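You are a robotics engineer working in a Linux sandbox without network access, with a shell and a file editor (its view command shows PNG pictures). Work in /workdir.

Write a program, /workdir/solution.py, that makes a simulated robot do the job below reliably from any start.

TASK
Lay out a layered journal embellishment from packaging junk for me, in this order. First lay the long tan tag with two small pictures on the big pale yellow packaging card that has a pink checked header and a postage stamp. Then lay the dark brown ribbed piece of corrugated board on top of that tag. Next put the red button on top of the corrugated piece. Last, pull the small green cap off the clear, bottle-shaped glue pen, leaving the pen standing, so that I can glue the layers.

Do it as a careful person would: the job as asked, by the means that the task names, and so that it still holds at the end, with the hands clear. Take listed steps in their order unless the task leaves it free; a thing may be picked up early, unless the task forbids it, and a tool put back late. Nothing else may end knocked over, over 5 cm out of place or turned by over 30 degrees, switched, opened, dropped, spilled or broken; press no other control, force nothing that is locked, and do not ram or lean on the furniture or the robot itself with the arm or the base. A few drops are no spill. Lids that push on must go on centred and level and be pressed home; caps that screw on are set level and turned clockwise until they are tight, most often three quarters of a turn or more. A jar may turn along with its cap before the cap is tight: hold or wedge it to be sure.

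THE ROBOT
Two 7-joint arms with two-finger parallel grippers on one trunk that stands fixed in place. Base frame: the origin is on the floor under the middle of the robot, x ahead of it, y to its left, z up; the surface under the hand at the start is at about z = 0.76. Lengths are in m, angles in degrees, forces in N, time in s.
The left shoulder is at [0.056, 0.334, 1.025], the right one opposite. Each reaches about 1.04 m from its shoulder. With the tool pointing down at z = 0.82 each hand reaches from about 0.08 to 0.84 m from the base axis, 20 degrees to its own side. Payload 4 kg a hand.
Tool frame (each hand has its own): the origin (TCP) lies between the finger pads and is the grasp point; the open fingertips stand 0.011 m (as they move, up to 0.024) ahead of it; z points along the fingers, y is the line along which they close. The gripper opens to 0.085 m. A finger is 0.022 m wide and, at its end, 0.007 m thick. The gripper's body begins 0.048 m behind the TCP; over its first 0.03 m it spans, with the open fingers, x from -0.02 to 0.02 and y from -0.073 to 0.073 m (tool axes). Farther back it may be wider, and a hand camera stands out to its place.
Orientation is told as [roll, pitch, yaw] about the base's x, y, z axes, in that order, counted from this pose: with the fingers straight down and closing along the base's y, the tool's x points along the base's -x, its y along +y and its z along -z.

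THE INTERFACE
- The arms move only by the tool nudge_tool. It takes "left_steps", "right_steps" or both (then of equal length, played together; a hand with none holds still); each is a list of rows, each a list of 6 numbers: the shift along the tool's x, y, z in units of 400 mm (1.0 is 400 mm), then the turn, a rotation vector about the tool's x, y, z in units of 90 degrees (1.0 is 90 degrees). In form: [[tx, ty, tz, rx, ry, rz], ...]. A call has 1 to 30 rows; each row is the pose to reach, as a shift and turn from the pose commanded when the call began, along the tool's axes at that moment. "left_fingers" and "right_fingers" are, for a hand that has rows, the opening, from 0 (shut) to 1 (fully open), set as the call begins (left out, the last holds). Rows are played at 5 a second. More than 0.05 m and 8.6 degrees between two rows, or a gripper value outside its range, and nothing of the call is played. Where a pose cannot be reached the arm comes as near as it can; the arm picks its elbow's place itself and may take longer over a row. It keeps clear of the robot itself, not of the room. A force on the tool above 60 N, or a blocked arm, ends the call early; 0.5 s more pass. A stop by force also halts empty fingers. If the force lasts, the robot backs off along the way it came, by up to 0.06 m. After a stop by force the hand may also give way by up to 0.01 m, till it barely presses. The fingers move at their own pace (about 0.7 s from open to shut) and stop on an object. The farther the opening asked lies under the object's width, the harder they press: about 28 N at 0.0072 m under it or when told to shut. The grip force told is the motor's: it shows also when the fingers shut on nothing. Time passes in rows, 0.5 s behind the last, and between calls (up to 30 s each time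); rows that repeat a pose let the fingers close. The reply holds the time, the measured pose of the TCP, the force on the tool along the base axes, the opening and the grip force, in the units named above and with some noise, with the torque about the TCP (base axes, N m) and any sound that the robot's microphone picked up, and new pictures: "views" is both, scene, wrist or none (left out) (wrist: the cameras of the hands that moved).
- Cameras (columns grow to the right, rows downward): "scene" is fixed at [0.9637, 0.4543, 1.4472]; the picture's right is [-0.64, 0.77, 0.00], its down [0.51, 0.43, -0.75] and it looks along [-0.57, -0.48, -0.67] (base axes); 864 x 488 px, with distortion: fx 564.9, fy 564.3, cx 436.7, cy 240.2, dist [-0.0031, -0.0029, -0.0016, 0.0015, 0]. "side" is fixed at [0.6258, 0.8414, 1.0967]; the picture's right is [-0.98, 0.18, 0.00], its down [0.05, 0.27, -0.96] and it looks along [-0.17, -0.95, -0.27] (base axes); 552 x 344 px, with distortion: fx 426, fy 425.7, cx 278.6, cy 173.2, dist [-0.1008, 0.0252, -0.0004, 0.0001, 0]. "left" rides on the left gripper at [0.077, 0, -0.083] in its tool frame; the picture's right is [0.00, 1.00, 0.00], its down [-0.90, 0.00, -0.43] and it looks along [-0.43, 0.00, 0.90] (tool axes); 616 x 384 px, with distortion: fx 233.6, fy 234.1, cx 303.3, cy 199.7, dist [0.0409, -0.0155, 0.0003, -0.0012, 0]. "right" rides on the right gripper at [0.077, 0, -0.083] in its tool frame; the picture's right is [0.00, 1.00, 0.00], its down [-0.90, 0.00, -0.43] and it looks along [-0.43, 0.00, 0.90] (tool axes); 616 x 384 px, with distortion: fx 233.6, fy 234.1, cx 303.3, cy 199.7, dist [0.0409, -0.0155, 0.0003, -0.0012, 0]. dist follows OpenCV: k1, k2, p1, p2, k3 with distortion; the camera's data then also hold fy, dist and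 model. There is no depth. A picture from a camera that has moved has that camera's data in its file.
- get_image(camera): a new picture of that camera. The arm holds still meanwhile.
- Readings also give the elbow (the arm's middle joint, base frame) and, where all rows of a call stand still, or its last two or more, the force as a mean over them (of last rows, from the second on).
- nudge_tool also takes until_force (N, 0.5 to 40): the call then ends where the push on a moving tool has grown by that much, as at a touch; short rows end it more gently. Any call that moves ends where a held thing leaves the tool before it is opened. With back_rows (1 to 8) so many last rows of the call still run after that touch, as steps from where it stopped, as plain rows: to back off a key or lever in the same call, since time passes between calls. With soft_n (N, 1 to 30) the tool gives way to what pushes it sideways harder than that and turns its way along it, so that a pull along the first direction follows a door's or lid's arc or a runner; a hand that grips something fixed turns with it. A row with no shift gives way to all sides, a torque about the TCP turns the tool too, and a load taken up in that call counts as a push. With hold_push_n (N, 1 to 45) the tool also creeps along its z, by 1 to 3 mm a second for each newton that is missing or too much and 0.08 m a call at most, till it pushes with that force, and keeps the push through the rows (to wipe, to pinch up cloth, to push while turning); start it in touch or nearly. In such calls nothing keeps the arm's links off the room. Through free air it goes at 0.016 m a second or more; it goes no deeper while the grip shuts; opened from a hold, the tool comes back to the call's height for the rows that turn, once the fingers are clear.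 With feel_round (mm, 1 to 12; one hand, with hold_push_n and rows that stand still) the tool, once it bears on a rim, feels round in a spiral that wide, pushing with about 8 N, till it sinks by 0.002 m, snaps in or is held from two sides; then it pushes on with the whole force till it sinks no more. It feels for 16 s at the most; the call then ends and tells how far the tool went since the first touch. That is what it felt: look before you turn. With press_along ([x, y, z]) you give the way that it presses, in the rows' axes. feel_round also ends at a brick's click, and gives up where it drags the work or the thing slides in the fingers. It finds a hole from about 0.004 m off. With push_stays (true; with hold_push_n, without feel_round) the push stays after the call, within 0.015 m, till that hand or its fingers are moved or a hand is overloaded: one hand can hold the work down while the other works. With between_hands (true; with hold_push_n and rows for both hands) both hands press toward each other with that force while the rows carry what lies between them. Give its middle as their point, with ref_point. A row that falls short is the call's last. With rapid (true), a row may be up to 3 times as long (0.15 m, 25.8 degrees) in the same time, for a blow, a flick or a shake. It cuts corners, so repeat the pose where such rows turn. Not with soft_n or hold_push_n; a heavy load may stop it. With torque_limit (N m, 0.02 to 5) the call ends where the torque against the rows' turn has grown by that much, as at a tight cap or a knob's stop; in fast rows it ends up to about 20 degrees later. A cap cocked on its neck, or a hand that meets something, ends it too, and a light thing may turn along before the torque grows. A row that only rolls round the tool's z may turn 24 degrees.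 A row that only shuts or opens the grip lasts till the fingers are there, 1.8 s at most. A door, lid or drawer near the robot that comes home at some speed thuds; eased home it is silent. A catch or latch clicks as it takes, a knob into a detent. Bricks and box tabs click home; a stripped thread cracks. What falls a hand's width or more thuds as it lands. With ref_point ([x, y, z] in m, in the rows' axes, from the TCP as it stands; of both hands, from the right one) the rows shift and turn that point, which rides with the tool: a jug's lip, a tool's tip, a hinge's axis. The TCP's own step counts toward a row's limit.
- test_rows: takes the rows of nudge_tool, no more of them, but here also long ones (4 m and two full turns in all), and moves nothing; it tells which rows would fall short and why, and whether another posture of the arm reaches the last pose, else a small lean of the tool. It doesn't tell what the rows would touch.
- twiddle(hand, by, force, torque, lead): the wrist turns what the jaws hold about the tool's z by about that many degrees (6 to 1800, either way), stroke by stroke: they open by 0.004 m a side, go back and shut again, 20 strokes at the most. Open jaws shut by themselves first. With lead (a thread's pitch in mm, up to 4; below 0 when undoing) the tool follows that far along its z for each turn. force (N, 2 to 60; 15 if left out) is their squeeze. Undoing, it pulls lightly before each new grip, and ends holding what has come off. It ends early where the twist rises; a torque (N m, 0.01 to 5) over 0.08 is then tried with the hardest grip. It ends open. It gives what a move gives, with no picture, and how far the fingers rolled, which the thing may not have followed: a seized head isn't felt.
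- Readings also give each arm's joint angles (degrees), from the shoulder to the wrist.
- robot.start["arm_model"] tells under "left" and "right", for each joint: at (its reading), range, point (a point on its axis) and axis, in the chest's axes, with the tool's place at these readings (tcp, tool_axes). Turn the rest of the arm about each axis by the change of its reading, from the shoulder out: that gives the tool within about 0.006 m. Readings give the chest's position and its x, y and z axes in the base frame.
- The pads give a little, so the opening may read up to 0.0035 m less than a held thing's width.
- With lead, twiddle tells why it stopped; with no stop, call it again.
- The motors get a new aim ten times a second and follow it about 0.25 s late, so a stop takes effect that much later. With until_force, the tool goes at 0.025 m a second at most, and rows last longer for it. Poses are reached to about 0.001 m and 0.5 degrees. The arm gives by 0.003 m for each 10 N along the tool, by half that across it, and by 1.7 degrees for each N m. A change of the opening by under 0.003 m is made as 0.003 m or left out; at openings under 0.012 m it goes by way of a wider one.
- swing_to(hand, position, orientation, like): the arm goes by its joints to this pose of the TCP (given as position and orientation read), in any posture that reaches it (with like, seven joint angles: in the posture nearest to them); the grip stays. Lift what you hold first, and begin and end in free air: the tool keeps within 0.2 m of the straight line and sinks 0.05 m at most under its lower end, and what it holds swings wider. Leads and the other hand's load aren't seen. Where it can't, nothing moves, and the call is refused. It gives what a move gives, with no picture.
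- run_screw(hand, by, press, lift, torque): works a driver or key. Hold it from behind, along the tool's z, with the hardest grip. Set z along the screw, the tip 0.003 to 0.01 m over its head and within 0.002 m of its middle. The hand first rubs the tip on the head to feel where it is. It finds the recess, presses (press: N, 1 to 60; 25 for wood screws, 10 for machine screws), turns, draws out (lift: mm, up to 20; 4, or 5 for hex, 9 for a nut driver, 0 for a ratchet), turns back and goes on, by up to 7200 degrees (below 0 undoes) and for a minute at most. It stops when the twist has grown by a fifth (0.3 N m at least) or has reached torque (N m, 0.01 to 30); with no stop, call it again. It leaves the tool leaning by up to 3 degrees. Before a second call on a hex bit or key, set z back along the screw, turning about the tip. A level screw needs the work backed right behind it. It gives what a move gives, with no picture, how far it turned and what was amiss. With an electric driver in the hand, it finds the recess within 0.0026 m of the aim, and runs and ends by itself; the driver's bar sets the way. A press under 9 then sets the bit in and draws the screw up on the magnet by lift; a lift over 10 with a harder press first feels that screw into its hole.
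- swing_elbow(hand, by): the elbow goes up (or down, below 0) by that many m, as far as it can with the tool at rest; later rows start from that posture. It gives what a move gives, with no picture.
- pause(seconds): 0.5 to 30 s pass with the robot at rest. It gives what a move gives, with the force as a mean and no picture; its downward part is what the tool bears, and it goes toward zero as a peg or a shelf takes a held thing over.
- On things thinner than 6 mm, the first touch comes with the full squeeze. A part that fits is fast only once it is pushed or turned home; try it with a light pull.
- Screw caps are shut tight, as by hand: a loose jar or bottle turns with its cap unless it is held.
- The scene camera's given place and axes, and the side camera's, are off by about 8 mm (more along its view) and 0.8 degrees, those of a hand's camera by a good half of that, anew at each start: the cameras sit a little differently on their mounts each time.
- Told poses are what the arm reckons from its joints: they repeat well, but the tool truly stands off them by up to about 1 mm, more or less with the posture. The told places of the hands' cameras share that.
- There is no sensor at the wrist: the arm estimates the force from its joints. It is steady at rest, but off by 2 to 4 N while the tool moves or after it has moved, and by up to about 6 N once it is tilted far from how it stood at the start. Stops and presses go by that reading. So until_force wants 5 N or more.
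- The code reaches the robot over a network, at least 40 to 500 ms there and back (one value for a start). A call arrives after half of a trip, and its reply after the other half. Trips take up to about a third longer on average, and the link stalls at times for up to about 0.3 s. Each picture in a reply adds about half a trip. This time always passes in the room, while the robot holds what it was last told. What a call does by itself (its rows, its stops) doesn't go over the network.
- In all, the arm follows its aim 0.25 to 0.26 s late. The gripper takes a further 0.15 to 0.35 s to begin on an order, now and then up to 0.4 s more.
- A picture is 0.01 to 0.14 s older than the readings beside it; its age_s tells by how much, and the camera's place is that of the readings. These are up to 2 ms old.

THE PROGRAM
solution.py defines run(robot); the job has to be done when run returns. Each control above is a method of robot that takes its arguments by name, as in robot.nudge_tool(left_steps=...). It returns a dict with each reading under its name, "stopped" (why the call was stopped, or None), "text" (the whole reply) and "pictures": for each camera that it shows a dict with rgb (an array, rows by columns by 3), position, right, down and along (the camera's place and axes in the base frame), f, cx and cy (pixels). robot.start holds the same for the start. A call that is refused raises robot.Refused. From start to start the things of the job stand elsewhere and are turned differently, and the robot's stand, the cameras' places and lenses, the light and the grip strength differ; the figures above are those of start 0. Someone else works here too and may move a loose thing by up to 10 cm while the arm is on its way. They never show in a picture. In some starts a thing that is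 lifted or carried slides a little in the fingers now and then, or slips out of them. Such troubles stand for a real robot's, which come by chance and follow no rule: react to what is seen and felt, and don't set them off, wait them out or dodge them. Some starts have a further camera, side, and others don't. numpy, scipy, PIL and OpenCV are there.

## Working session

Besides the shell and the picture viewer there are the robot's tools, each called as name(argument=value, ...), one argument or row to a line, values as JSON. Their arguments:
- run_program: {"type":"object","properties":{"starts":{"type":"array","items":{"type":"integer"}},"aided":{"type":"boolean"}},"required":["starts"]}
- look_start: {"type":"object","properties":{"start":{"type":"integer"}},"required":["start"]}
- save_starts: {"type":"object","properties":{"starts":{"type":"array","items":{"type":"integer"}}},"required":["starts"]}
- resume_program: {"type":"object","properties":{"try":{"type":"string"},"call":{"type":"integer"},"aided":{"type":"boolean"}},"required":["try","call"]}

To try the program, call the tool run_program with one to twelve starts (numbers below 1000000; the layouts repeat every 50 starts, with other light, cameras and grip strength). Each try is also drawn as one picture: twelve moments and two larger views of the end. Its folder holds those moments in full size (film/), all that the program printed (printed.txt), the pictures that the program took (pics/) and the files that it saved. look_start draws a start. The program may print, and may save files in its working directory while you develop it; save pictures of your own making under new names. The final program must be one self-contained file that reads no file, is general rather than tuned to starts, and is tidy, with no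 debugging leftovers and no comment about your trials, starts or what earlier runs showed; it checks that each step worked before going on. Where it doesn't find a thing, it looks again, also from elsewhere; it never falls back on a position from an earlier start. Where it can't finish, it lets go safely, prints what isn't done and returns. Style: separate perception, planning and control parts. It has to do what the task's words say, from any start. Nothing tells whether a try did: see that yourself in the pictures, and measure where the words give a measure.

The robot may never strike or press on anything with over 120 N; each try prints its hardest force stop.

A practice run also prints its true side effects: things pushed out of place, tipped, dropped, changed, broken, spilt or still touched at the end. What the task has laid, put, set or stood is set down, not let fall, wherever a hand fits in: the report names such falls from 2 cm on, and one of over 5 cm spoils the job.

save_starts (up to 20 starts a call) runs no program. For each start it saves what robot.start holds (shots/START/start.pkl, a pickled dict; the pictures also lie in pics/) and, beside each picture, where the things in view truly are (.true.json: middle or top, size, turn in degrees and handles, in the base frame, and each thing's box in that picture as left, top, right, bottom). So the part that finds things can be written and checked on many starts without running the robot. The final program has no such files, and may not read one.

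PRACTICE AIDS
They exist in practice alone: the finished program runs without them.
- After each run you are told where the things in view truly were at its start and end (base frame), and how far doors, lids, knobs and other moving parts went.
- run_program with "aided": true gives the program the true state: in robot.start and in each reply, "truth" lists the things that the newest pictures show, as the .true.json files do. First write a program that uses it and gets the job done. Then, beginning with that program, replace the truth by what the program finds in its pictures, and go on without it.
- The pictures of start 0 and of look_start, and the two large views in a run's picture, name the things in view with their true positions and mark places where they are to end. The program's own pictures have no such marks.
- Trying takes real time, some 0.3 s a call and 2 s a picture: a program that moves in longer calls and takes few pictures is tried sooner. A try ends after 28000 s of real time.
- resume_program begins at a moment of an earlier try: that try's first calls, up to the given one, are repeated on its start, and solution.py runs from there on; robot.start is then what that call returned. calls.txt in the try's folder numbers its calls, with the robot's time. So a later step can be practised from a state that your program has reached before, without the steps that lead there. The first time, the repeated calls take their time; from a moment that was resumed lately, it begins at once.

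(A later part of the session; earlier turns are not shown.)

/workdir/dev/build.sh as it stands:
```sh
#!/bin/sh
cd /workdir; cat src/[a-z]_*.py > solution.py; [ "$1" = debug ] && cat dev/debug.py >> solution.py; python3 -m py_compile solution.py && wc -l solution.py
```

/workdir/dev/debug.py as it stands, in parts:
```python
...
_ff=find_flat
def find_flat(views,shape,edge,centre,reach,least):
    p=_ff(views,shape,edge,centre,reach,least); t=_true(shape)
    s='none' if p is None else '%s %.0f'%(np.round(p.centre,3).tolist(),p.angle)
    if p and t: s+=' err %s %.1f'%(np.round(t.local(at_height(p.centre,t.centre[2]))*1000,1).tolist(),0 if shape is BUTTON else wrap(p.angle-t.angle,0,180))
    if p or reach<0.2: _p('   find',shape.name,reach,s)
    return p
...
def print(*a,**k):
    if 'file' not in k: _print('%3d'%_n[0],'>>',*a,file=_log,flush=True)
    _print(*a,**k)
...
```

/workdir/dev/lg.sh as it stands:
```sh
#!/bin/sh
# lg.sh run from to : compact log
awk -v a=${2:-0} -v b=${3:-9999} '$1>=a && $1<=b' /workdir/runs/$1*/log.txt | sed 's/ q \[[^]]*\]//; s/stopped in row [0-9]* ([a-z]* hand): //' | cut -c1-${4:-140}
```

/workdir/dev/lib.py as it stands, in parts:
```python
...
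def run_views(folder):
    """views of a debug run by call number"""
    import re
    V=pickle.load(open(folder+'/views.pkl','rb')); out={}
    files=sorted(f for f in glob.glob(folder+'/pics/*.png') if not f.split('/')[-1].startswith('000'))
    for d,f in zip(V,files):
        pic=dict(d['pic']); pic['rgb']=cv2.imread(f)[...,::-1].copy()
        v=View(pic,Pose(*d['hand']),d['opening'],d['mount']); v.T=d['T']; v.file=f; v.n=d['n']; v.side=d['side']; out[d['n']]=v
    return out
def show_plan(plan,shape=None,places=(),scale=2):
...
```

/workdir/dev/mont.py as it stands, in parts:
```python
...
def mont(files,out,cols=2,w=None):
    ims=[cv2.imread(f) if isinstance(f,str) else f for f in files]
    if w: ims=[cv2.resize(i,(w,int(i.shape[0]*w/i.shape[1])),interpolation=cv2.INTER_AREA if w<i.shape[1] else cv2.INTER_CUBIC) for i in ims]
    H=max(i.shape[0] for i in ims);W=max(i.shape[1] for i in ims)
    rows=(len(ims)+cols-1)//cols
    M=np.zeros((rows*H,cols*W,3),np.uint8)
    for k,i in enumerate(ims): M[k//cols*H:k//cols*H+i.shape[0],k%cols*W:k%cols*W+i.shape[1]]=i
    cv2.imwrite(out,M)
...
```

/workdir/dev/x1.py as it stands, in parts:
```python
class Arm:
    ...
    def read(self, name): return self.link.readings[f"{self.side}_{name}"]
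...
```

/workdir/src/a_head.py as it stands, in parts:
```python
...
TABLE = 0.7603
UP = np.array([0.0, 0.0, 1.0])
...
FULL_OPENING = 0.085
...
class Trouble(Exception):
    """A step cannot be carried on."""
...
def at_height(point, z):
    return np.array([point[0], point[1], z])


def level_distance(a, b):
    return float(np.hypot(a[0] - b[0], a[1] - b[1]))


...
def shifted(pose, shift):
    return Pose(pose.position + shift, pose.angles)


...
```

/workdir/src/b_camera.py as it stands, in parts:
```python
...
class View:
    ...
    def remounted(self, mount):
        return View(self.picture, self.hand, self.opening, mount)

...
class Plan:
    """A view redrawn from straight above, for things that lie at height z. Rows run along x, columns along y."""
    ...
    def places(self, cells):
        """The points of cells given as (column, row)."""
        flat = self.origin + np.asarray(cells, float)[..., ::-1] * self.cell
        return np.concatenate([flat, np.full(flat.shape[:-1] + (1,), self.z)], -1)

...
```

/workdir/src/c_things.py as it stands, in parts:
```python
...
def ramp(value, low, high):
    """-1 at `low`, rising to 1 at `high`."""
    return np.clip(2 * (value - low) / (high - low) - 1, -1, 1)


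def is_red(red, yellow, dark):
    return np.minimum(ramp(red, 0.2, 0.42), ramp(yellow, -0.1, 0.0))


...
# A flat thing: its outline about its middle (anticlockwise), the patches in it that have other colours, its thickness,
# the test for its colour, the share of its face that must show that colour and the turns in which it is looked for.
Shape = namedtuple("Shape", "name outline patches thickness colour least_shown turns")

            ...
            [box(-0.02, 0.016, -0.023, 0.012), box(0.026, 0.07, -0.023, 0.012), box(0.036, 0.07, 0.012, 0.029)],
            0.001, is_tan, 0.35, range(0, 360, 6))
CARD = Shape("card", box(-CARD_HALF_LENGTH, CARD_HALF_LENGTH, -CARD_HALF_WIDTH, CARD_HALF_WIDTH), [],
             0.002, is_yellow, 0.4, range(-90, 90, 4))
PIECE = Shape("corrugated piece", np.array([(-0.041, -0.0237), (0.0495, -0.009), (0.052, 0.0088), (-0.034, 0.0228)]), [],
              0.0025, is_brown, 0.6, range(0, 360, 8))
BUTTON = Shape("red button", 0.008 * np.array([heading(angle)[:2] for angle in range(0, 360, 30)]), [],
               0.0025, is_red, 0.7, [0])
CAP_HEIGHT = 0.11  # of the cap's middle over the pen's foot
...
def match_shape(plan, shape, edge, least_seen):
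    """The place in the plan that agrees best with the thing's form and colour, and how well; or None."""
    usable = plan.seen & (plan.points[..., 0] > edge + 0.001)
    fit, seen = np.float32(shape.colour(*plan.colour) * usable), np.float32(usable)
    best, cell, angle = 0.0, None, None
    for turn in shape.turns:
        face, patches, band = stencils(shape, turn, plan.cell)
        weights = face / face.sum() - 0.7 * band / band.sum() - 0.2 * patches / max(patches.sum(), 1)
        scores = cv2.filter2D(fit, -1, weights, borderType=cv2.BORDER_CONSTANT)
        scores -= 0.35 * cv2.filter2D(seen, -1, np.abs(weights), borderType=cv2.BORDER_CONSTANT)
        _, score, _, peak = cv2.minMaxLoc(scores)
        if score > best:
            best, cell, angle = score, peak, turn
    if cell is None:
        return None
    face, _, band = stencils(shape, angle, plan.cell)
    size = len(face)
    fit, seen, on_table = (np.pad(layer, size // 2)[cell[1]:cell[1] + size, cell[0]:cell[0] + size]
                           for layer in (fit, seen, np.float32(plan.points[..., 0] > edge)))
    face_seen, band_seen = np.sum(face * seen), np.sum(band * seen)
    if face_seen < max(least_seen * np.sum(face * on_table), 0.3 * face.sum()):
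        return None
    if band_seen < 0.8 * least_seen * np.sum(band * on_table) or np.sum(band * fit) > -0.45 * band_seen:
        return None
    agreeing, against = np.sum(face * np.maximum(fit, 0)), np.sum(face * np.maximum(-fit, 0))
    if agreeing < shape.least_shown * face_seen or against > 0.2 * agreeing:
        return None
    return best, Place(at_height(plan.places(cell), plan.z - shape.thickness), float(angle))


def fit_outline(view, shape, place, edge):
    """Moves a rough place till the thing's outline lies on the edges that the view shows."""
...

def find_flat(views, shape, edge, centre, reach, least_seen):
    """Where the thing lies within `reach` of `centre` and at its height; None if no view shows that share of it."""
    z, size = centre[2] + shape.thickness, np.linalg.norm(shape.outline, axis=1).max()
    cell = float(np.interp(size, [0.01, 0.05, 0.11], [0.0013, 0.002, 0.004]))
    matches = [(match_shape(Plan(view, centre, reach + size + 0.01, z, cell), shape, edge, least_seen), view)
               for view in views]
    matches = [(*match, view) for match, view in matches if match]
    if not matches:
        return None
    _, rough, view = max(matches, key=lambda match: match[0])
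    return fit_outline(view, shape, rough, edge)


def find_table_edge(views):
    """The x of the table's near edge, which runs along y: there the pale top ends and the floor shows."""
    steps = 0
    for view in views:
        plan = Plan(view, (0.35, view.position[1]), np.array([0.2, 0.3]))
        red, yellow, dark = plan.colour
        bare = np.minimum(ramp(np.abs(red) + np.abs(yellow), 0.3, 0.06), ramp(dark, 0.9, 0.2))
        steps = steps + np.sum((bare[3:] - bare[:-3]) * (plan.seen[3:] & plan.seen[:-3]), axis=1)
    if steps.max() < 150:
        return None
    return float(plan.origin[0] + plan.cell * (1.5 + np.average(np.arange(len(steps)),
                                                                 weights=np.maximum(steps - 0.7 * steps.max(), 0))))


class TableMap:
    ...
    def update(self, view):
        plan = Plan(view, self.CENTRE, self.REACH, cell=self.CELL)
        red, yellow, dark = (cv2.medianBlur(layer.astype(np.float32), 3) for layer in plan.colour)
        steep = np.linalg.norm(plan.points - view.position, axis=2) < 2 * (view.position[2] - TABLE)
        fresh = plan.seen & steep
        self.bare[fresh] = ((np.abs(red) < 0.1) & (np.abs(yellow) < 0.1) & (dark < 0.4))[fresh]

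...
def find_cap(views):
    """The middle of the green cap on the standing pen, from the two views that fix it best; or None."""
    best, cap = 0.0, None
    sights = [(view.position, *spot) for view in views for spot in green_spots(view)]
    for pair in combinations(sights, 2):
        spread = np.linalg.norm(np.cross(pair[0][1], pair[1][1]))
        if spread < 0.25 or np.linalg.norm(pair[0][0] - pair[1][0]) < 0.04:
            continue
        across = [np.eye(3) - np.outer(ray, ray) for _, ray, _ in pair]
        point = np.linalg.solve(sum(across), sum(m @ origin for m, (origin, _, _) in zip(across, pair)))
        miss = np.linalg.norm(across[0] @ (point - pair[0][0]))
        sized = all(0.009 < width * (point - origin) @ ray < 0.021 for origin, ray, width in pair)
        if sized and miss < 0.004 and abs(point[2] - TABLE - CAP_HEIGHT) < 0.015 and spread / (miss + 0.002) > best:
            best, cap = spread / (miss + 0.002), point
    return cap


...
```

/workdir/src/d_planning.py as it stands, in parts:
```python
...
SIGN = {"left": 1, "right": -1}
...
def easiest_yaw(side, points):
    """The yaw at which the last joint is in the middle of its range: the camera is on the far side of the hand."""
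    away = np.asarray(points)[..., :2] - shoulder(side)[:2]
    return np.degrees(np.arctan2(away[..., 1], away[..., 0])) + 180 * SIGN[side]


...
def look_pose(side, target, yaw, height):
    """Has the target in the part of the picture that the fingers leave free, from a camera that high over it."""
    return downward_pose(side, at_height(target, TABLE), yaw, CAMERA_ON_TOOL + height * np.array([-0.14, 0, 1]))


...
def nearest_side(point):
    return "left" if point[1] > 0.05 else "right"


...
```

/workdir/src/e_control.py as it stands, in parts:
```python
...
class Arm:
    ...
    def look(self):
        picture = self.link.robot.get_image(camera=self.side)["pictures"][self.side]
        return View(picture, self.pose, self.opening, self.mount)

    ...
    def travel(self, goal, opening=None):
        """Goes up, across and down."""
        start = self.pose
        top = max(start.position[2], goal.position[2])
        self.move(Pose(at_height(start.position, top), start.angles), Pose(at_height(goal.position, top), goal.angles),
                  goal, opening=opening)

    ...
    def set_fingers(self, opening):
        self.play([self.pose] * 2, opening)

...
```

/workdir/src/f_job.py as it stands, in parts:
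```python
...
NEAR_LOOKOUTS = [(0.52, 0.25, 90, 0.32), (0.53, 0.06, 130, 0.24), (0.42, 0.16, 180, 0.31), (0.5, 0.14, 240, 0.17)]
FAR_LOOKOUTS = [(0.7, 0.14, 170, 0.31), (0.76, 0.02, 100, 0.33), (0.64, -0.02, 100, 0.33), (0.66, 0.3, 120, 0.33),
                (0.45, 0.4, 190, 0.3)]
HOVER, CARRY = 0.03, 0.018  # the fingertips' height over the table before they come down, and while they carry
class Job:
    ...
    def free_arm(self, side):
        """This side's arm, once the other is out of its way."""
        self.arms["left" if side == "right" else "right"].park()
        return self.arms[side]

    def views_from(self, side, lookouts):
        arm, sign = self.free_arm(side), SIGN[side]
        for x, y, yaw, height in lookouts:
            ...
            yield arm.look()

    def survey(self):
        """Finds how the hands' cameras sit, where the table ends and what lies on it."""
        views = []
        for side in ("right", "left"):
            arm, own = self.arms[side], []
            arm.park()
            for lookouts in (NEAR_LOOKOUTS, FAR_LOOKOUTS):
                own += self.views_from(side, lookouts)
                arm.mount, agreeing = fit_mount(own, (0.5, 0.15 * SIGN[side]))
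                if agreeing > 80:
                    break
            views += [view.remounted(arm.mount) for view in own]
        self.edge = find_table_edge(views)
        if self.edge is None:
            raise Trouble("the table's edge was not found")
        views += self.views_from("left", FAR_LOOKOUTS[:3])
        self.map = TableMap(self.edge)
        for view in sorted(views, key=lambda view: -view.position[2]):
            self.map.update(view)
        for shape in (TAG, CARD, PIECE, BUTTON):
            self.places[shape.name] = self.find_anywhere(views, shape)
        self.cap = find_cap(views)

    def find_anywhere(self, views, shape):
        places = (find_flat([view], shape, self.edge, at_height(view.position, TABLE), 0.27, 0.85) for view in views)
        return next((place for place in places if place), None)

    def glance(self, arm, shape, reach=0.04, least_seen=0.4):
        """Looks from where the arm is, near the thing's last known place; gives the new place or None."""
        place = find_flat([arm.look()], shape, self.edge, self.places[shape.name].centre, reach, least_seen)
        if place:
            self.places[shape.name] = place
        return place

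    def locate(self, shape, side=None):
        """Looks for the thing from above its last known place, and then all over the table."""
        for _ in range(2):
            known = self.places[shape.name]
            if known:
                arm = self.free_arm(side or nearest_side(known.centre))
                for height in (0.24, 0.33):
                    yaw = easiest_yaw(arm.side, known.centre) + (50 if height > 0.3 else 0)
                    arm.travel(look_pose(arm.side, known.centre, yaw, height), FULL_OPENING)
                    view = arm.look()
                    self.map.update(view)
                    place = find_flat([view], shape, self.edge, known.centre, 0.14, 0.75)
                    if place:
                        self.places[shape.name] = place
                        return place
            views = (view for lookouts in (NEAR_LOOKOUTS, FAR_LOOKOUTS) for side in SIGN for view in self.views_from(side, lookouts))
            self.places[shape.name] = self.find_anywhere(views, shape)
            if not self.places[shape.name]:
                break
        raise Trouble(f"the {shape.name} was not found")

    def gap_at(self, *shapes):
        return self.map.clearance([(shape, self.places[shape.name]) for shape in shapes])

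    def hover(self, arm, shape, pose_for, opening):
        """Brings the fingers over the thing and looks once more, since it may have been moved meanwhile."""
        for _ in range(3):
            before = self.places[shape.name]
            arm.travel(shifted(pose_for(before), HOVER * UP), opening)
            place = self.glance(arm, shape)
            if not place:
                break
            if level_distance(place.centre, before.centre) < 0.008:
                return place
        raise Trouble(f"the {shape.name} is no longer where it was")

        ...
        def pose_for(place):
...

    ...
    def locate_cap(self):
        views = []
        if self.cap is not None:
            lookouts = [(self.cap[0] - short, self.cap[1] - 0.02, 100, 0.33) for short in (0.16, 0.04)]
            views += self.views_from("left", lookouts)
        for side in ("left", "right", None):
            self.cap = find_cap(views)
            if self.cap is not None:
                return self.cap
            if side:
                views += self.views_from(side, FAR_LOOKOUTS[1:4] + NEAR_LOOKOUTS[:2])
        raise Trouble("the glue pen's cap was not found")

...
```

run_program(
  starts=[4,0],
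  aided=true,
)

```text
start 4: the program ran to its end; ended at 393 s after 188 calls; force stops 0; side effects: none; picture: runs/018_start4/film.png
truly, at the start (base frame, m): finished kraft tag middle [0.474, -0.16, 0.761], turned 14.0 degrees; cream hang card with a checked header middle [0.777, 0.145, 0.762], turned -85.0 degrees; piece of inked corrugated board middle [0.483, -0.04, 0.761], turned 47.0 degrees; red button middle [0.579, -0.198, 0.761], turned -8.0 degrees; glue pen middle [0.836, 0.032, 0.818], turned -116.0 degrees; strip of white gauze middle [0.695, -0.28, 0.761], its own corners [[0.673, -0.21, 0.761], [0.681, -0.355, 0.76], [0.717, -0.353, 0.76], [0.707, -0.207, 0.762]], 96% lying open; blue button middle [0.565, 0.27, 0.761], turned -90.0 degrees; short white slip of paper middle [0.65, -0.45, 0.76], its own corners [[0.641, -0.439, 0.76], [0.657, -0.461, 0.76], [0.662, -0.458, 0.76], [0.662, -0.458, 0.76]], 100% lying open; strip of peeled liner middle [0.8, -0.18, 0.76], turned -90.0 degrees; rose-gold stapler middle [0.779, -0.061, 0.774], turned 13.0 degrees; staple magazine middle [0.777, -0.05, 0.774], turned to -0.0 degrees (shut 0.0, open 4.0); stapler arm middle [0.78, -0.028, 0.774], turned to -0.0 degrees (shut 0.0, open 7.0); punch lever middle [0.855, -0.37, 0.81], turned to -0.0 degrees (shut 0.0, open 22.0); cap of the glue pen middle [0.835, 0.031, 0.871], turned -116.0 degrees; brown kraft card middle [0.81, -0.039, 0.76], turned -56.0 degrees
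truly, at the end (base frame, m): finished kraft tag middle [0.766, 0.144, 0.763], turned 8.0 degrees; cream hang card with a checked header middle [0.777, 0.146, 0.762], turned -85.0 degrees; piece of inked corrugated board middle [0.758, 0.141, 0.764], turned 110.0 degrees; red button middle [0.759, 0.146, 0.767], turned 36.0 degrees; glue pen middle [0.836, 0.031, 0.818], turned -115.0 degrees; blue button middle [0.565, 0.27, 0.761], turned -90.0 degrees; short white slip of paper middle [0.65, -0.45, 0.76], its own corners [[0.641, -0.439, 0.76], [0.657, -0.461, 0.76], [0.662, -0.458, 0.76], [0.662, -0.458, 0.76]], 100% lying open; strip of white gauze middle [0.695, -0.28, 0.761], its own corners [[0.673, -0.21, 0.761], [0.681, -0.355, 0.76], [0.717, -0.353, 0.76], [0.707, -0.207, 0.762]], 96% lying open; barcode flap of the game carton middle [0.739, 0.352, 0.771], turned to -0.7 degrees (shut -5.0, open 150.0); long white offcut middle [0.774, 0.436, 0.76], turned -89.0 degrees; blank manila tag middle [0.76, 0.55, 0.76], turned -84.0 degrees
truly, parts that move: staple magazine turns from 0 (shut) to 4 (open) degrees: -0 at the start, -0 to -0 on the way, -0 at the end; stapler arm turns from 0 (shut) to 7 (open) degrees: -0 at the start, -0 to -0 on the way, -0 at the end; punch lever turns from 0 (shut) to 22 (open) degrees: -0 at the start, -0 to -0 on the way, -0 at the end; barcode flap of the game carton turns from -5 (shut) to 150 (open) degrees: -0 at the start, -0.7 to -0 on the way, -0.7 at the end; blue side tab of the game carton turns from -5 (shut) to 150 (open) degrees: -0 at the start, -0.1 to -0 on the way, -0.1 at the end
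Done: looking over the table.
Done: laying the tag on the card.
Done: laying the corrugated piece on the tag.
Done: putting the red button on the piece.
Done: pulling the cap off the glue pen.

start 0: the program ran to its end; ended at 259 s after 101 calls; force stops 0; side effects: none; picture: runs/018_start0/film.png
truly, at the start (base frame, m): finished kraft tag middle [0.383, -0.174, 0.761], turned -24.0 degrees; cream hang card with a checked header middle [0.677, 0.145, 0.762], turned -85.0 degrees; piece of inked corrugated board middle [0.406, 0.082, 0.761], turned -157.0 degrees; red button middle [0.518, 0.261, 0.761], turned 160.0 degrees; glue pen middle [0.736, 0.032, 0.818], turned -116.0 degrees; blue button middle [0.465, 0.27, 0.761], turned -90.0 degrees; barcode flap of the game carton middle [0.639, 0.352, 0.772], turned to -0.0 degrees (shut -5.0, open 150.0); blue side tab of the game carton middle [0.667, 0.269, 0.772], turned to -0.0 degrees (shut -5.0, open 150.0); strip of white gauze middle [0.595, -0.28, 0.761], its own corners [[0.573, -0.21, 0.761], [0.581, -0.355, 0.76], [0.617, -0.353, 0.76], [0.607, -0.206, 0.762]], 96% lying open; long white offcut middle [0.674, 0.436, 0.76], turned -89.0 degrees; plain white card middle [0.703, 0.157, 0.76], turned -97.0 degrees; rose-gold stapler middle [0.679, -0.061, 0.774], turned 13.0 degrees; staple magazine middle [0.677, -0.05, 0.774], turned to -0.0 degrees (shut 0.0, open 4.0); strip of peeled liner middle [0.7, -0.18, 0.76], turned -90.0 degrees; stapler arm middle [0.68, -0.028, 0.774], turned to -0.0 degrees (shut 0.0, open 7.0); cap of the glue pen middle [0.735, 0.031, 0.871], turned -116.0 degrees
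truly, at the end (base frame, m): finished kraft tag middle [0.383, -0.174, 0.761], turned -24.0 degrees; cream hang card with a checked header middle [0.677, 0.145, 0.762], turned -85.0 degrees; piece of inked corrugated board middle [0.406, 0.082, 0.761], turned -157.0 degrees; red button middle [0.518, 0.261, 0.761], turned 160.0 degrees; glue pen middle [0.736, 0.032, 0.818], turned -116.0 degrees; short white slip of paper middle [0.55, -0.45, 0.76], its own corners [[0.541, -0.439, 0.76], [0.557, -0.461, 0.76], [0.562, -0.458, 0.76], [0.562, -0.458, 0.76]], 100% lying open; blue button middle [0.465, 0.27, 0.761], turned -90.0 degrees; barcode flap of the game carton middle [0.639, 0.352, 0.772], turned to -0.0 degrees (shut -5.0, open 150.0); strip of white gauze middle [0.595, -0.28, 0.761], its own corners [[0.573, -0.21, 0.761], [0.581, -0.355, 0.76], [0.617, -0.353, 0.76], [0.607, -0.206, 0.762]], 96% lying open; long white offcut middle [0.674, 0.436, 0.76], turned -89.0 degrees; blank manila tag middle [0.66, 0.55, 0.76], turned -84.0 degrees; blue side tab of the game carton middle [0.667, 0.269, 0.772], turned to -0.0 degrees (shut -5.0, open 150.0); punch lever middle [0.755, -0.37, 0.81], turned to -0.0 degrees (shut 0.0, open 22.0); one-hole punch middle [0.74, -0.37, 0.78], turned -90.0 degrees
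truly, parts that move: barcode flap of the game carton turns from -5 (shut) to 150 (open) degrees: -0 at the start, -0 to -0 on the way, -0 at the end; blue side tab of the game carton turns from -5 (shut) to 150 (open) degrees: -0 at the start, -0 to -0 on the way, -0 at the end; staple magazine turns from 0 (shut) to 4 (open) degrees: -0 at the start, -0 to -0 on the way, -0 at the end; stapler arm turns from 0 (shut) to 7 (open) degrees: -0 at the start, -0 to -0 on the way, -0 at the end; punch lever turns from 0 (shut) to 22 (open) degrees: -0 at the start, -0 to -0 on the way, -0 at the end
Done: looking over the table.
Trouble: the tag is no longer where it was.
Trouble: the tag is no longer where it was.
Trouble: the tag is no longer where it was.
Trouble: the tag is no longer where it was.
Trouble: the tag is no longer where it was.
Stopped: the tag is no longer where it was. Not done: laying the tag on the card; laying the corrugated piece on the tag; putting the red button on the piece; pulling the cap off the glue pen.
```

```bash
cd /workdir; dev/lg.sh 018_start4 140 200 150; echo; dev/lg.sh 018_start0 8 45
```

```text
140 t307 move<rise<put l [0.7584, 0.1466, 0.8195] [1, 2, -172] Fz -0.1 w 0.0267 0.1 
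141 t311 move<travel<locate l [0.7177, 0.1577, 0.9175] [0, 0, 165] Fz 0.0 w 0.0853 0.0 
142    find red button 0.14 [0.756, 0.143, 0.766] 0 err [-3.0, -3.2] 0.0
143 t312 move<travel<locate l [0.7176, 0.1575, 0.9175] [0, 0, 165] Fz -0.1 w 0.0853 0.1 
144    find corrugated piece 0.14 [0.759, 0.148, 0.763] 188 err [-1.2, 0.3] -0.1
144 >> Done: putting the red button on the piece.
145 t318 move<travel<views_from l [0.6596, 0.0455, 1.0065] [-2, 1, 100] Fz -0.3 w 0.0853 0.1 
147 t320 move<travel<views_from l [0.7367, 0.0642, 0.997] [-11, 7, 100] Fz 0.4 w 0.0853 0.1 
148    find cap None err False
149 t322 move<travel<views_from l [0.7157, 0.0681, 1.0006] [-8, 6, 100] Fz 0.8 w 0.0853 0.1 
151 t324 move<travel<views_from l [0.6307, 0.0118, 1.0064] [-1, 1, 100] Fz -0.2 w 0.0853 0.1 
153 t327 move<travel<views_from l [0.6451, 0.3275, 1.0083] [0, 0, 120] Fz -0.1 w 0.0853 0.1 
155 t330 move<travel<views_from l [0.5197, 0.2819, 0.997] [0, 0, 90] Fz 0.9 w 0.0853 0.1 
157 t332 move<travel<views_from l [0.5021, 0.0932, 0.917] [0, 0, 130] Fz 0.8 w 0.0853 0.2 
158    find cap [0.8328, 0.0318, 0.8692] err [-2.2, 0.8, -1.8]
159 t336 move<travel<uncap l [0.7929, 0.1007, 0.9421] [0, 70, 120] Fz -1.0 w 0.0623 0.0 
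160 t338 move<uncap<attempt l [0.8029, 0.0848, 0.844] [-1, 70, 119] Fz -0.8 w 0.0623 0.1 
161 t344 move<travel<uncap r [0.7899, -0.0302, 0.9492] [0, 45, -125] Fz 0.2 w 0.04 0.0 
163    find cap [0.8344, 0.0315, 0.8682] err [-0.6, 0.5, -2.8]
164 t347 move<uncap<attempt l [0.8319, 0.0364, 0.8221] [-1, 70, 119] Fz -0.6 w 0.0623 0.0 
165 t348 move<uncap<attempt r [0.8116, -0.0016, 0.9131] [0, 45, -125] Fz 0.5 w 0.04 0.0 
167    find cap [0.8343, 0.0313, 0.8681] err [-0.7, 0.3, -2.9]
168 t351 set_fingers<uncap<attempt l [0.8315, 0.0358, 0.8231] [0, 70, 120] Fz -1.4 w 0.0335 20.2 
168       ~ cap of the glu [0.833, 0.029, 0.871] -116.0 2 [0.862, 0.881]
170    find cap [0.8324, 0.03, 0.8681] err [-0.6, 1.0, -2.9]
171 t354 move<uncap<attempt r [0.8263, 0.0201, 0.8845] [0, 45, -125] Fz 0.3 w 0.04 0.0 
172 t356 set_fingers<uncap<attempt r [0.8262, 0.0204, 0.8861] [0, 45, -125] Fz 2.2 w 0.0121 27.4 
173 t359 move<rise<uncap r [0.826, 0.0203, 0.9062] [0, 45, -125] Fz -0.2 w 0.0115 27.0 
173       ~ cap of the glu [0.833, 0.03, 0.891] -112.0 2 [0.881, 0.9]
174 t361 move<rise<uncap r [0.826, 0.0202, 0.9203] [0, 45, -125] Fz -1.0 w 0.0115 27.3 
174       ~ cap of the glu [0.833, 0.03, 0.905] -112.0 2 [0.895, 0.915]
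176 t365 move<uncap<attempt r [0.6321, 0.0215, 0.8295] [0, 45, -125] Fz 0.4 w 0.0115 26.6 
176       ~ cap of the glu [0.64, 0.031, 0.814] -110.0 2 [0.804, 0.823]
177 t366 move<touch_down<uncap r [0.6327, 0.0194, 0.7928] [0, 45, -126] Fz 1.9 w 0.0115 26.2 
177       ~ cap of the glu [0.641, 0.03, 0.777] -110.0 2 [0.767, 0.786]
178 t369 touch_down<uncap<attempt r [0.6325, 0.0203, 0.7854] [0, 45, -125] Fz 0.9 w 0.0115 26.8 the force on the tool changed by as much as was asked;
178       ~ cap of the glu [0.64, 0.03, 0.769] -110.0 2 [0.76, 0.779]
179 t370 set_fingers<uncap<attempt r [0.6317, 0.0199, 0.7853] [0, 45, -124] Fz 1.0 w 0.0304 0.1 
180 t372 move<uncap<attempt r [0.6158, -0.0031, 0.8437] [0, 45, -124] Fz 0.1 w 0.0304 0.1 
181 t374 set_fingers<uncap<attempt l [0.8317, 0.0359, 0.823] [0, 70, 120] Fz -0.6 w 0.062 0.0 
182 t376 move<uncap<attempt l [0.813, 0.0678, 0.8362] [0, 70, 120] Fz -0.9 w 0.062 0.0 
183 t377 move<uncap<attempt l [0.8034, 0.0837, 0.8449] [-1, 70, 119] Fz -0.6 w 0.062 0.0 
184    likeness 0.9684449434280396
184 >> Done: pulling the cap off the glue pen.
185 t380 park<run<run l [0.4998, 0.0839, 0.9701] [-1, 70, 119] Fz -1.7 w 0.062 0.0 
186 t386 swing<park<run l [0.4004, 0.44, 1.0006] [0, 0, 120] Fz -0.1 w 0.062 0.1 
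187 t389 park<run<run r [0.4997, -0.0028, 0.9706] [0, 45, -124] Fz 0.0 w 0.0304 0.1 
188 t393 swing<park<run r [0.3995, -0.4405, 1.0002] [0, 0, -120] Fz -0.4 w 0.0304 0.1 

  9 t22 move<travel<views_from r [0.473, -0.0936, 0.8479] [0, 0, 120] Fz 1.2 w 0.0853 0.0 
 10    mount [-8.1  0.8  3.5] [ 0.11  0.42 -0.14] 733
 11 t28 park<free_arm<views_from r [0.4722, -0.0927, 0.9691] [0, 0, 120] Fz 0.4 w 0.0853 0.1 
 12 t38 swing<park<free_arm r [0.4001, -0.44, 1.0002] [0, 0, -120] Fz 0.5 w 0.0853 0.2 
 13 t40 move<travel<views_from l [0.5194, 0.2814, 0.9968] [0, 0, 90] Fz 0.9 w 0.0853 0.1 
 15 t43 move<travel<views_from l [0.5028, 0.0931, 0.917] [0, 0, 130] Fz 0.8 w 0.0853 0.0 
 17 t46 move<travel<views_from l [0.3861, 0.1605, 0.9879] [0, 0, 180] Fz 1.1 w 0.0853 0.0 
 19 t50 move<travel<views_from l [0.4737, 0.094, 0.8466] [0, 0, -120] Fz 0.3 w 0.0853 0.1 
 20    mount [2.4 0.5 1.3] [-0.09  0.2   0.14] 640
 20    edge 0.29938573604797114
 21 t59 move<travel<views_from l [0.6669, 0.1459, 0.9879] [0, 0, 170] Fz 1.0 w 0.0853 0.1 
 23 t63 move<travel<views_from l [0.7152, 0.0668, 1.0006] [-8, 6, 100] Fz -0.7 w 0.0853 0.0 
 25 t65 move<travel<views_from l [0.6307, 0.0121, 1.0076] [-1, 1, 100] Fz 0.9 w 0.0853 0.0 
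 26    find tag 0.27 [0.38, -0.174, 0.76] 337 err [-0.5, 0.1] 0.3
 26    find card 0.27 [0.67, 0.145, 0.76] 6 err [2.7, -0.3] 0.6
 26    find corrugated piece 0.27 [0.401, 0.082, 0.76] 281 err [-0.6, 2.1] -0.4
 26    find red button 0.27 [0.618, -0.066, 0.76] -1 err [100.3, -327.3] 0.0
 26    find cap [0.7338, 0.0302, 0.8676] err [-1.2, -0.8, -3.4]
 26 >> Done: looking over the table.
 27 t81 move<travel<locate l [0.6297, 0.1582, 0.9167] [0, 0, 163] Fz 1.6 w 0.0853 0.0 
 28    find card 0.14 [0.67, 0.145, 0.76] 5 err [2.8, -0.4] 0.2
 29 t84 park<free_arm<locate l [0.4983, 0.159, 0.9706] [0, 0, 163] Fz 1.5 w 0.0853 0.1 
 30 t88 swing<park<free_arm l [0.3998, 0.4402, 1.0] [0, 0, 120] Fz -0.4 w 0.0853 0.1 
 31 t92 move<travel<locate r [0.3412, -0.1941, 0.9163] [0, 0, -154] Fz 1.1 w 0.0853 0.0 
 32    find tag 0.14 [0.379, -0.174, 0.76] 336 err [-1.3, -0.2] -0.1
 33 t94 move<travel<locate r [0.3407, -0.1934, 0.9175] [0, 0, -154] Fz 1.1 w 0.0853 0.0 
 34    find tag 0.14 [0.379, -0.175, 0.76] 336 err [-1.0, -0.3] -0.1
 34    plan ('right', 0.04, [[0.379, -0.175, 516.429], [0.329, -0.142, 498.429]])
 35 t99 move<travel<hover r [0.4594, -0.2104, 0.8129] [0, 0, 156] Fz 0.2 w 0.0405 0.1 
 36    find tag 0.04 none
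 36 >> Trouble: the tag is no longer where it was.
 37 t102 recover<attempt<run r [0.4597, -0.2097, 0.8631] [0, 0, 156] Fz -0.3 w 0.0405 0.1 
 38 t103 park<recover<attempt r [0.4605, -0.21, 0.9698] [0, 0, 156] Fz -0.6 w 0.0405 0.2 
 39 t110 swing<park<recover r [0.4001, -0.4402, 1.0001] [0, 0, -120] Fz 0.3 w 0.0405 0.0 
 40 t112 recover<attempt<run l [0.3993, 0.44, 1.0507] [0, 0, 120] Fz -1.7 w 0.0853 0.1 
 41 t113 swing<park<recover l [0.4001, 0.4397, 1.0001] [0, 0, 120] Fz 1.4 w 0.0853 0.0 
 42 t117 move<travel<locate l [0.6283, 0.1579, 0.9172] [0, 0, 163] Fz 0.5 w 0.0853 0.0 
 43    find card 0.14 [0.67, 0.145, 0.76] 5 err [2.9, -0.3] 0.3
 44 t119 park<free_arm<locate l [0.4993, 0.1582, 0.9701] [0, 0, 163] Fz -0.2 w 0.0853 0.0 
 45 t124 swing<park<free_arm l [0.4003, 0.4405, 1.0] [0, 0, 120] Fz 0.0 w 0.0853 0.1 
```

View /workdir/runs/018_start4/film.png

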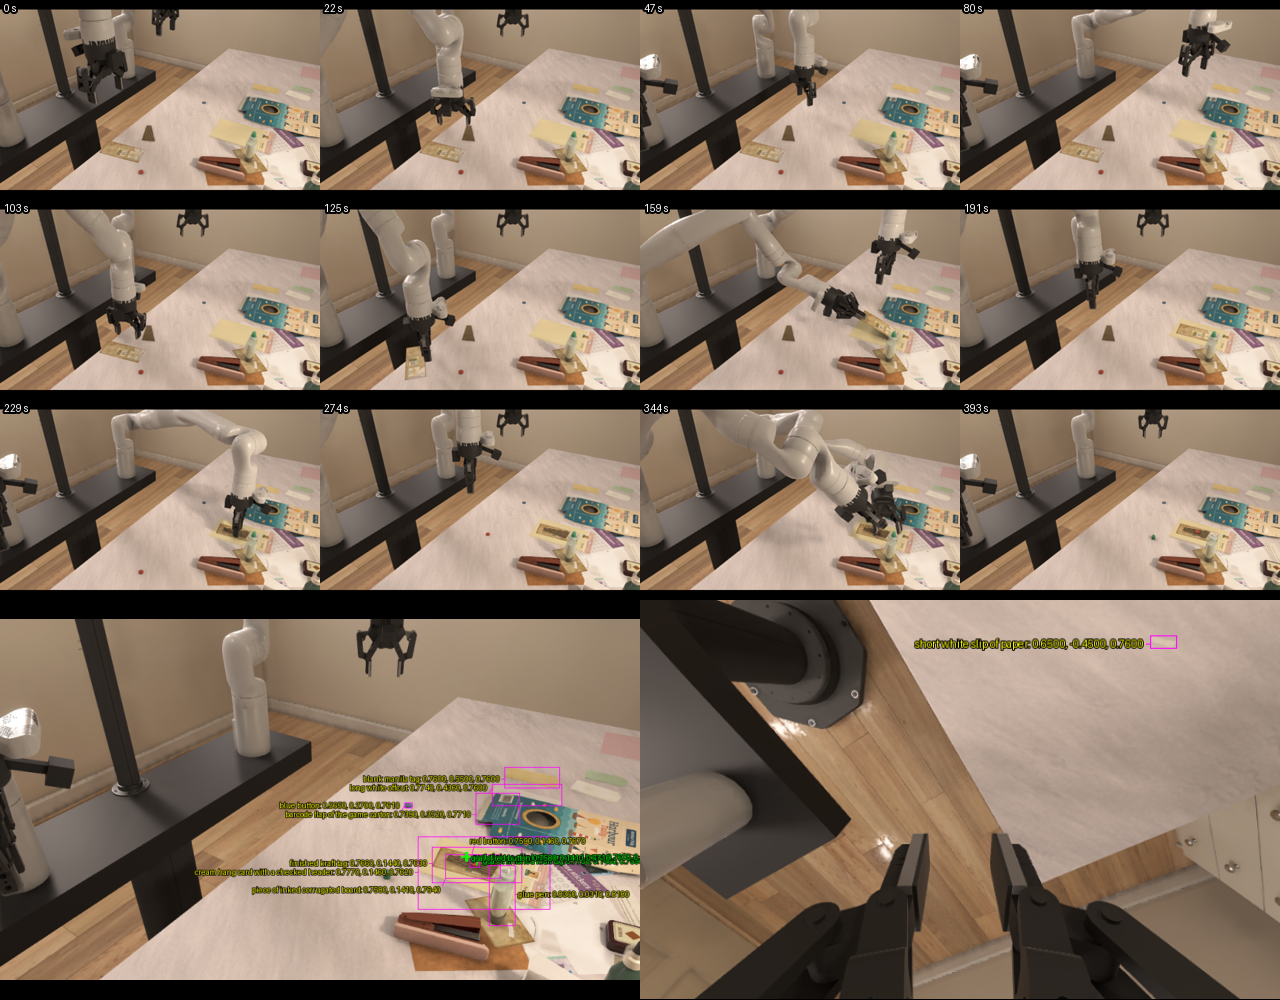

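```bash
cd /workdir; cat > /tmp/a.py <<'EOF'
exec(open('/workdir/dev/lib.py').read())
V=run_views('/workdir/runs/018_start0')
ims=[]
for n in (4,6,8,10,14,16,18,20,22,24,26):
    v=V[n]; v=v.remounted(V[32].mount if v.side=='right' else V[28].mount)
    pl=Plan(v,at_height(v.position,TABLE),0.29,TABLE+0.0025,0.0013)
    m=match_shape(pl,BUTTON,0.2994,0.85)
    print(n,m)
    if m: ims.append(show_plan(Plan(v,m[1].centre,0.04,TABLE+0.0025),BUTTON,[m[1]],3))
mont(ims,'/tmp/m1.png',2)
mont([cv2.imread('/tmp/m1.png'),V[36].rgb[...,::-1]],'/tmp/m.png',2)
EOF
python3 /tmp/a.py
```

```text
Traceback (most recent call last):
  File "/tmp/a.py", line 5, in <module>
    v=V[n]; v=v.remounted(V[32].mount if v.side=='right' else V[28].mount)
                          ^^^^^^^^^^^
AttributeError: 'View' object has no attribute 'mount'
```

View /tmp/m.png

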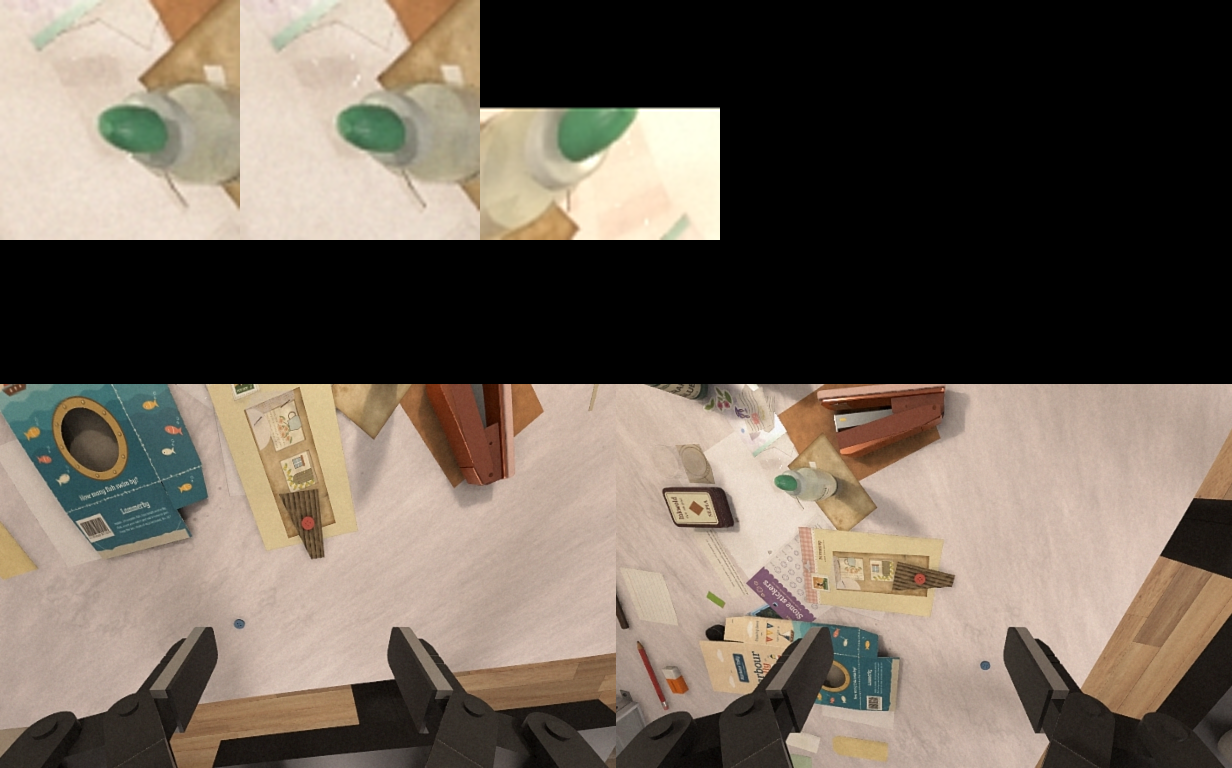

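```bash
cd /workdir; python3 - <<'EOF'
s=open('dev/lib.py').read()
s=s.replace("    for d,f in zip(V,files):\n","    last={d['side']:d['mount'] for d in V}\n    for d,f in zip(V,files):\n").replace("d['opening'],d['mount']); v.T","d['opening'],last[d['side']]); v.T")
open('dev/lib.py','w').write(s)
EOF
sed -i "s/; v=v.remounted.*//" /tmp/a.py; python3 /tmp/a.py
```

```text
4 None
6 None
8 None
10 (0.6839149594306946, Place(centre=array([ 0.6193, -0.0727,  0.7603]), angle=0.0))
14 (1.0912857055664062, Place(centre=array([0.516 , 0.2605, 0.7603]), angle=0.0))
16 None
18 (1.086454153060913, Place(centre=array([0.5154, 0.2603, 0.7603]), angle=0.0))
20 None
22 (1.0718681812286377, Place(centre=array([0.5174, 0.2592, 0.7603]), angle=0.0))
24 None
26 None
```

View /tmp/m.png

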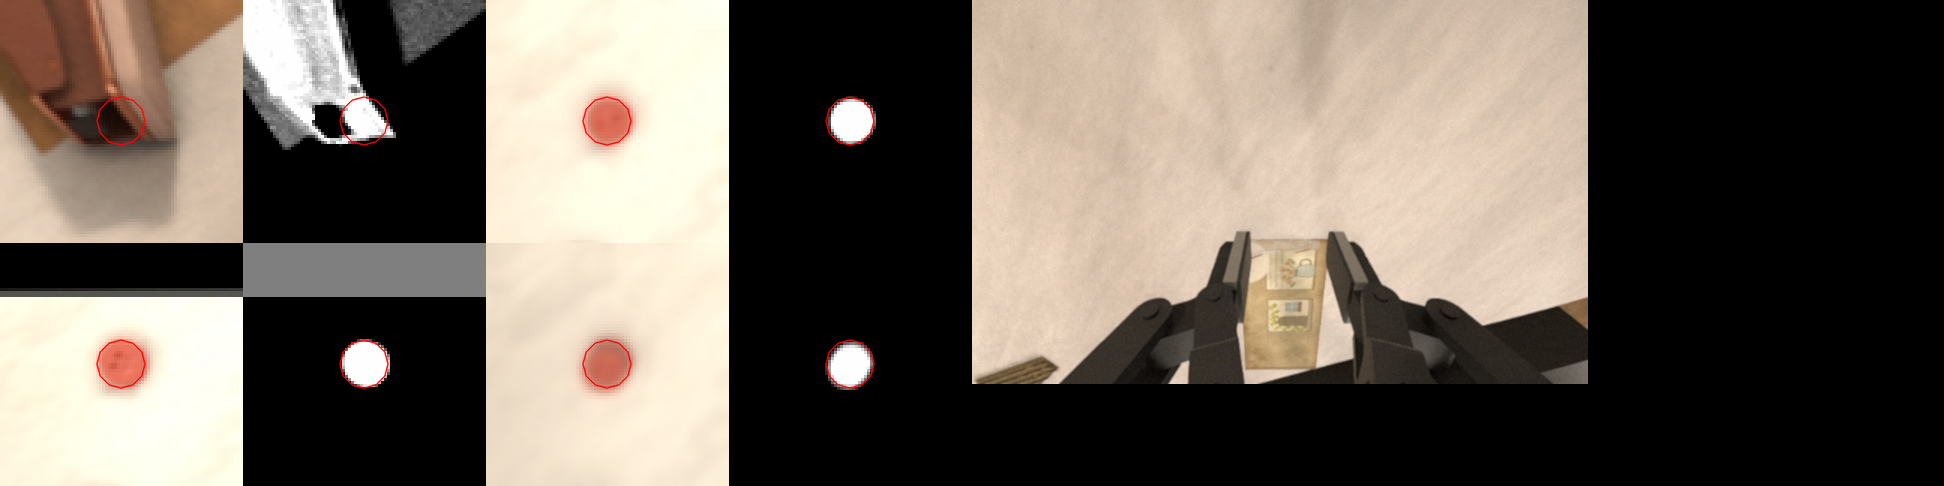

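```bash
cd /workdir; python3 - <<'EOF'
s=open('src/c_things.py').read()
s=s.replace("return np.minimum(ramp(red, 0.2, 0.42), ramp(yellow, -0.1, 0.0))","return np.minimum.reduce([ramp(red, 0.2, 0.42), ramp(yellow, -0.1, 0.0), ramp(dark, 1.9, 1.5)])")
s=s.replace('''# the test for its colour, the share of its face that must show that colour and the turns in which it is looked for.
Shape = namedtuple("Shape", "name outline patches thickness colour least_shown turns")''','''# the test for its colour, how much its face must show that colour and its surroundings must not, and its possible turns.
Shape = namedtuple("Shape", "name outline patches thickness colour least_shown least_contrast turns")''')
s=s.replace("is_tan, 0.35, range","is_tan, 0.35, 0.45, range").replace("is_yellow, 0.4, range","is_yellow, 0.4, 0.45, range").replace("is_brown, 0.6, range","is_brown, 0.6, 0.6, range").replace("is_red, 0.7, [0]","is_red, 0.7, 0.75, [0]")
s=s.replace("np.sum(band * fit) > -0.45 * band_seen","np.sum(band * fit) > -shape.least_contrast * band_seen")
old=s[s.index("def find_flat("):s.index("def find_table_edge")]
new='''def find_flat(views, shape, edge, near=None, reach=0.27, least_seen=0.85):
    """Where the thing lies within `reach` of a point, or else of the cameras; None if no view shows enough of it."""
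    size = np.linalg.norm(shape.outline, axis=1).max()
    cell = float(np.interp(size, [0.01, 0.05, 0.11], [0.0013, 0.002, 0.004]))
    matches = []
    for view in views:
        centre = at_height(view.position, TABLE) if near is None else near
        plan = Plan(view, centre, reach + size + 0.01, centre[2] + shape.thickness, cell)
        matches += [(*match, view) for match in [match_shape(plan, shape, edge, least_seen)] if match]
    if not matches:
        return None
    _, rough, view = max(matches, key=lambda match: match[0])
    return fit_outline(view, shape, rough, edge)


'''
s=s.replace(old,new)
s=s.replace("if spread < 0.25 or","if spread < 0.18 or")
open('src/c_things.py','w').write(s)

s=open('src/f_job.py').read()
old=s[s.index("    def find_anywhere("):s.index("    def glance(")]
s=s.replace(old,"")
s=s.replace("self.places[shape.name] = self.find_anywhere(views, shape)\n        self.cap","self.places[shape.name] = find_flat(views, shape, self.edge)\n        self.cap")
old=s[s.index("    def locate(self"):s.index("    def gap_at(")]
new='''    def look_over(self, shape, side):
        """Looks at the thing's last known place from above; gives its new place or None."""
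        known = self.places[shape.name]
        arm = self.free_arm(side or nearest_side(known.centre))
        for turn, height in ((0, 0.24), (50, 0.33), (-50, 0.33)):
            arm.travel(look_pose(arm.side, known.centre, easiest_yaw(arm.side, known.centre) + turn, height), FULL_OPENING)
            view = arm.look()
            self.map.update(view)
            place = find_flat([view], shape, self.edge, known.centre, 0.14, 0.75)
            if place:
                self.places[shape.name] = place
                return place
        return None

    def locate(self, shape, side=None):
        """Looks for the thing where it was last seen, and then all over the table."""
        place = self.places[shape.name] and self.look_over(shape, side)
        for lookouts, looker in product((NEAR_LOOKOUTS, FAR_LOOKOUTS), SIGN):
            if not place:
                self.places[shape.name] = find_flat(self.views_from(looker, lookouts), shape, self.edge)
                place = self.places[shape.name] and self.look_over(shape, side)
        if not place:
            raise Trouble(f"the {shape.name} was not found")
        return place

'''
s=s.replace(old,new)
s=s.replace('''            arm.travel(shifted(pose_for(before), HOVER * UP), opening)
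            place = self.glance(arm, shape)
            if not place:
                break
            if level_distance(place.centre, before.centre) < 0.008:
                return place''','''            arm.travel(shifted(pose_for(before), HOVER * UP), FULL_OPENING)
            place = self.glance(arm, shape)
            if not place:
                break
            if level_distance(place.centre, before.centre) < 0.008:
                arm.set_fingers(opening)
                return place''')
s=s.replace('''[(self.cap[0] - short, self.cap[1] - 0.02, 100, 0.33) for short in (0.16, 0.04)]''','''[(*(self.cap[:2] + offset), 100, 0.33) for offset in ((-0.19, -0.06), (-0.06, 0.02))]''')
open('src/f_job.py','w').write(s)
s=open('dev/debug.py').read()
s=s.replace("def find_flat(views,shape,edge,centre,reach,least):\n    p=_ff(views,shape,edge,centre,reach,least)","def find_flat(views,shape,edge,centre=None,reach=0.27,least=0.85):\n    p=_ff(views,shape,edge,centre,reach,least)").replace("if p or reach<0.2: _p","_p")
open('dev/debug.py','w').write(s)
EOF
grep -n "def uncap" -A42 src/f_job.py | head -5
```

```text
281:    def uncap(self):
282-        holder, puller = self.left, self.right
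283-        cap = self.locate_cap()
284-        spot = free_spot(self.edge, self.gap_at(), cap, 0.04, ["right"])
285-        self.free_arm("left").travel(backed_off(pen_hold_pose(cap), 0.08, 0.09), 0.062)
```

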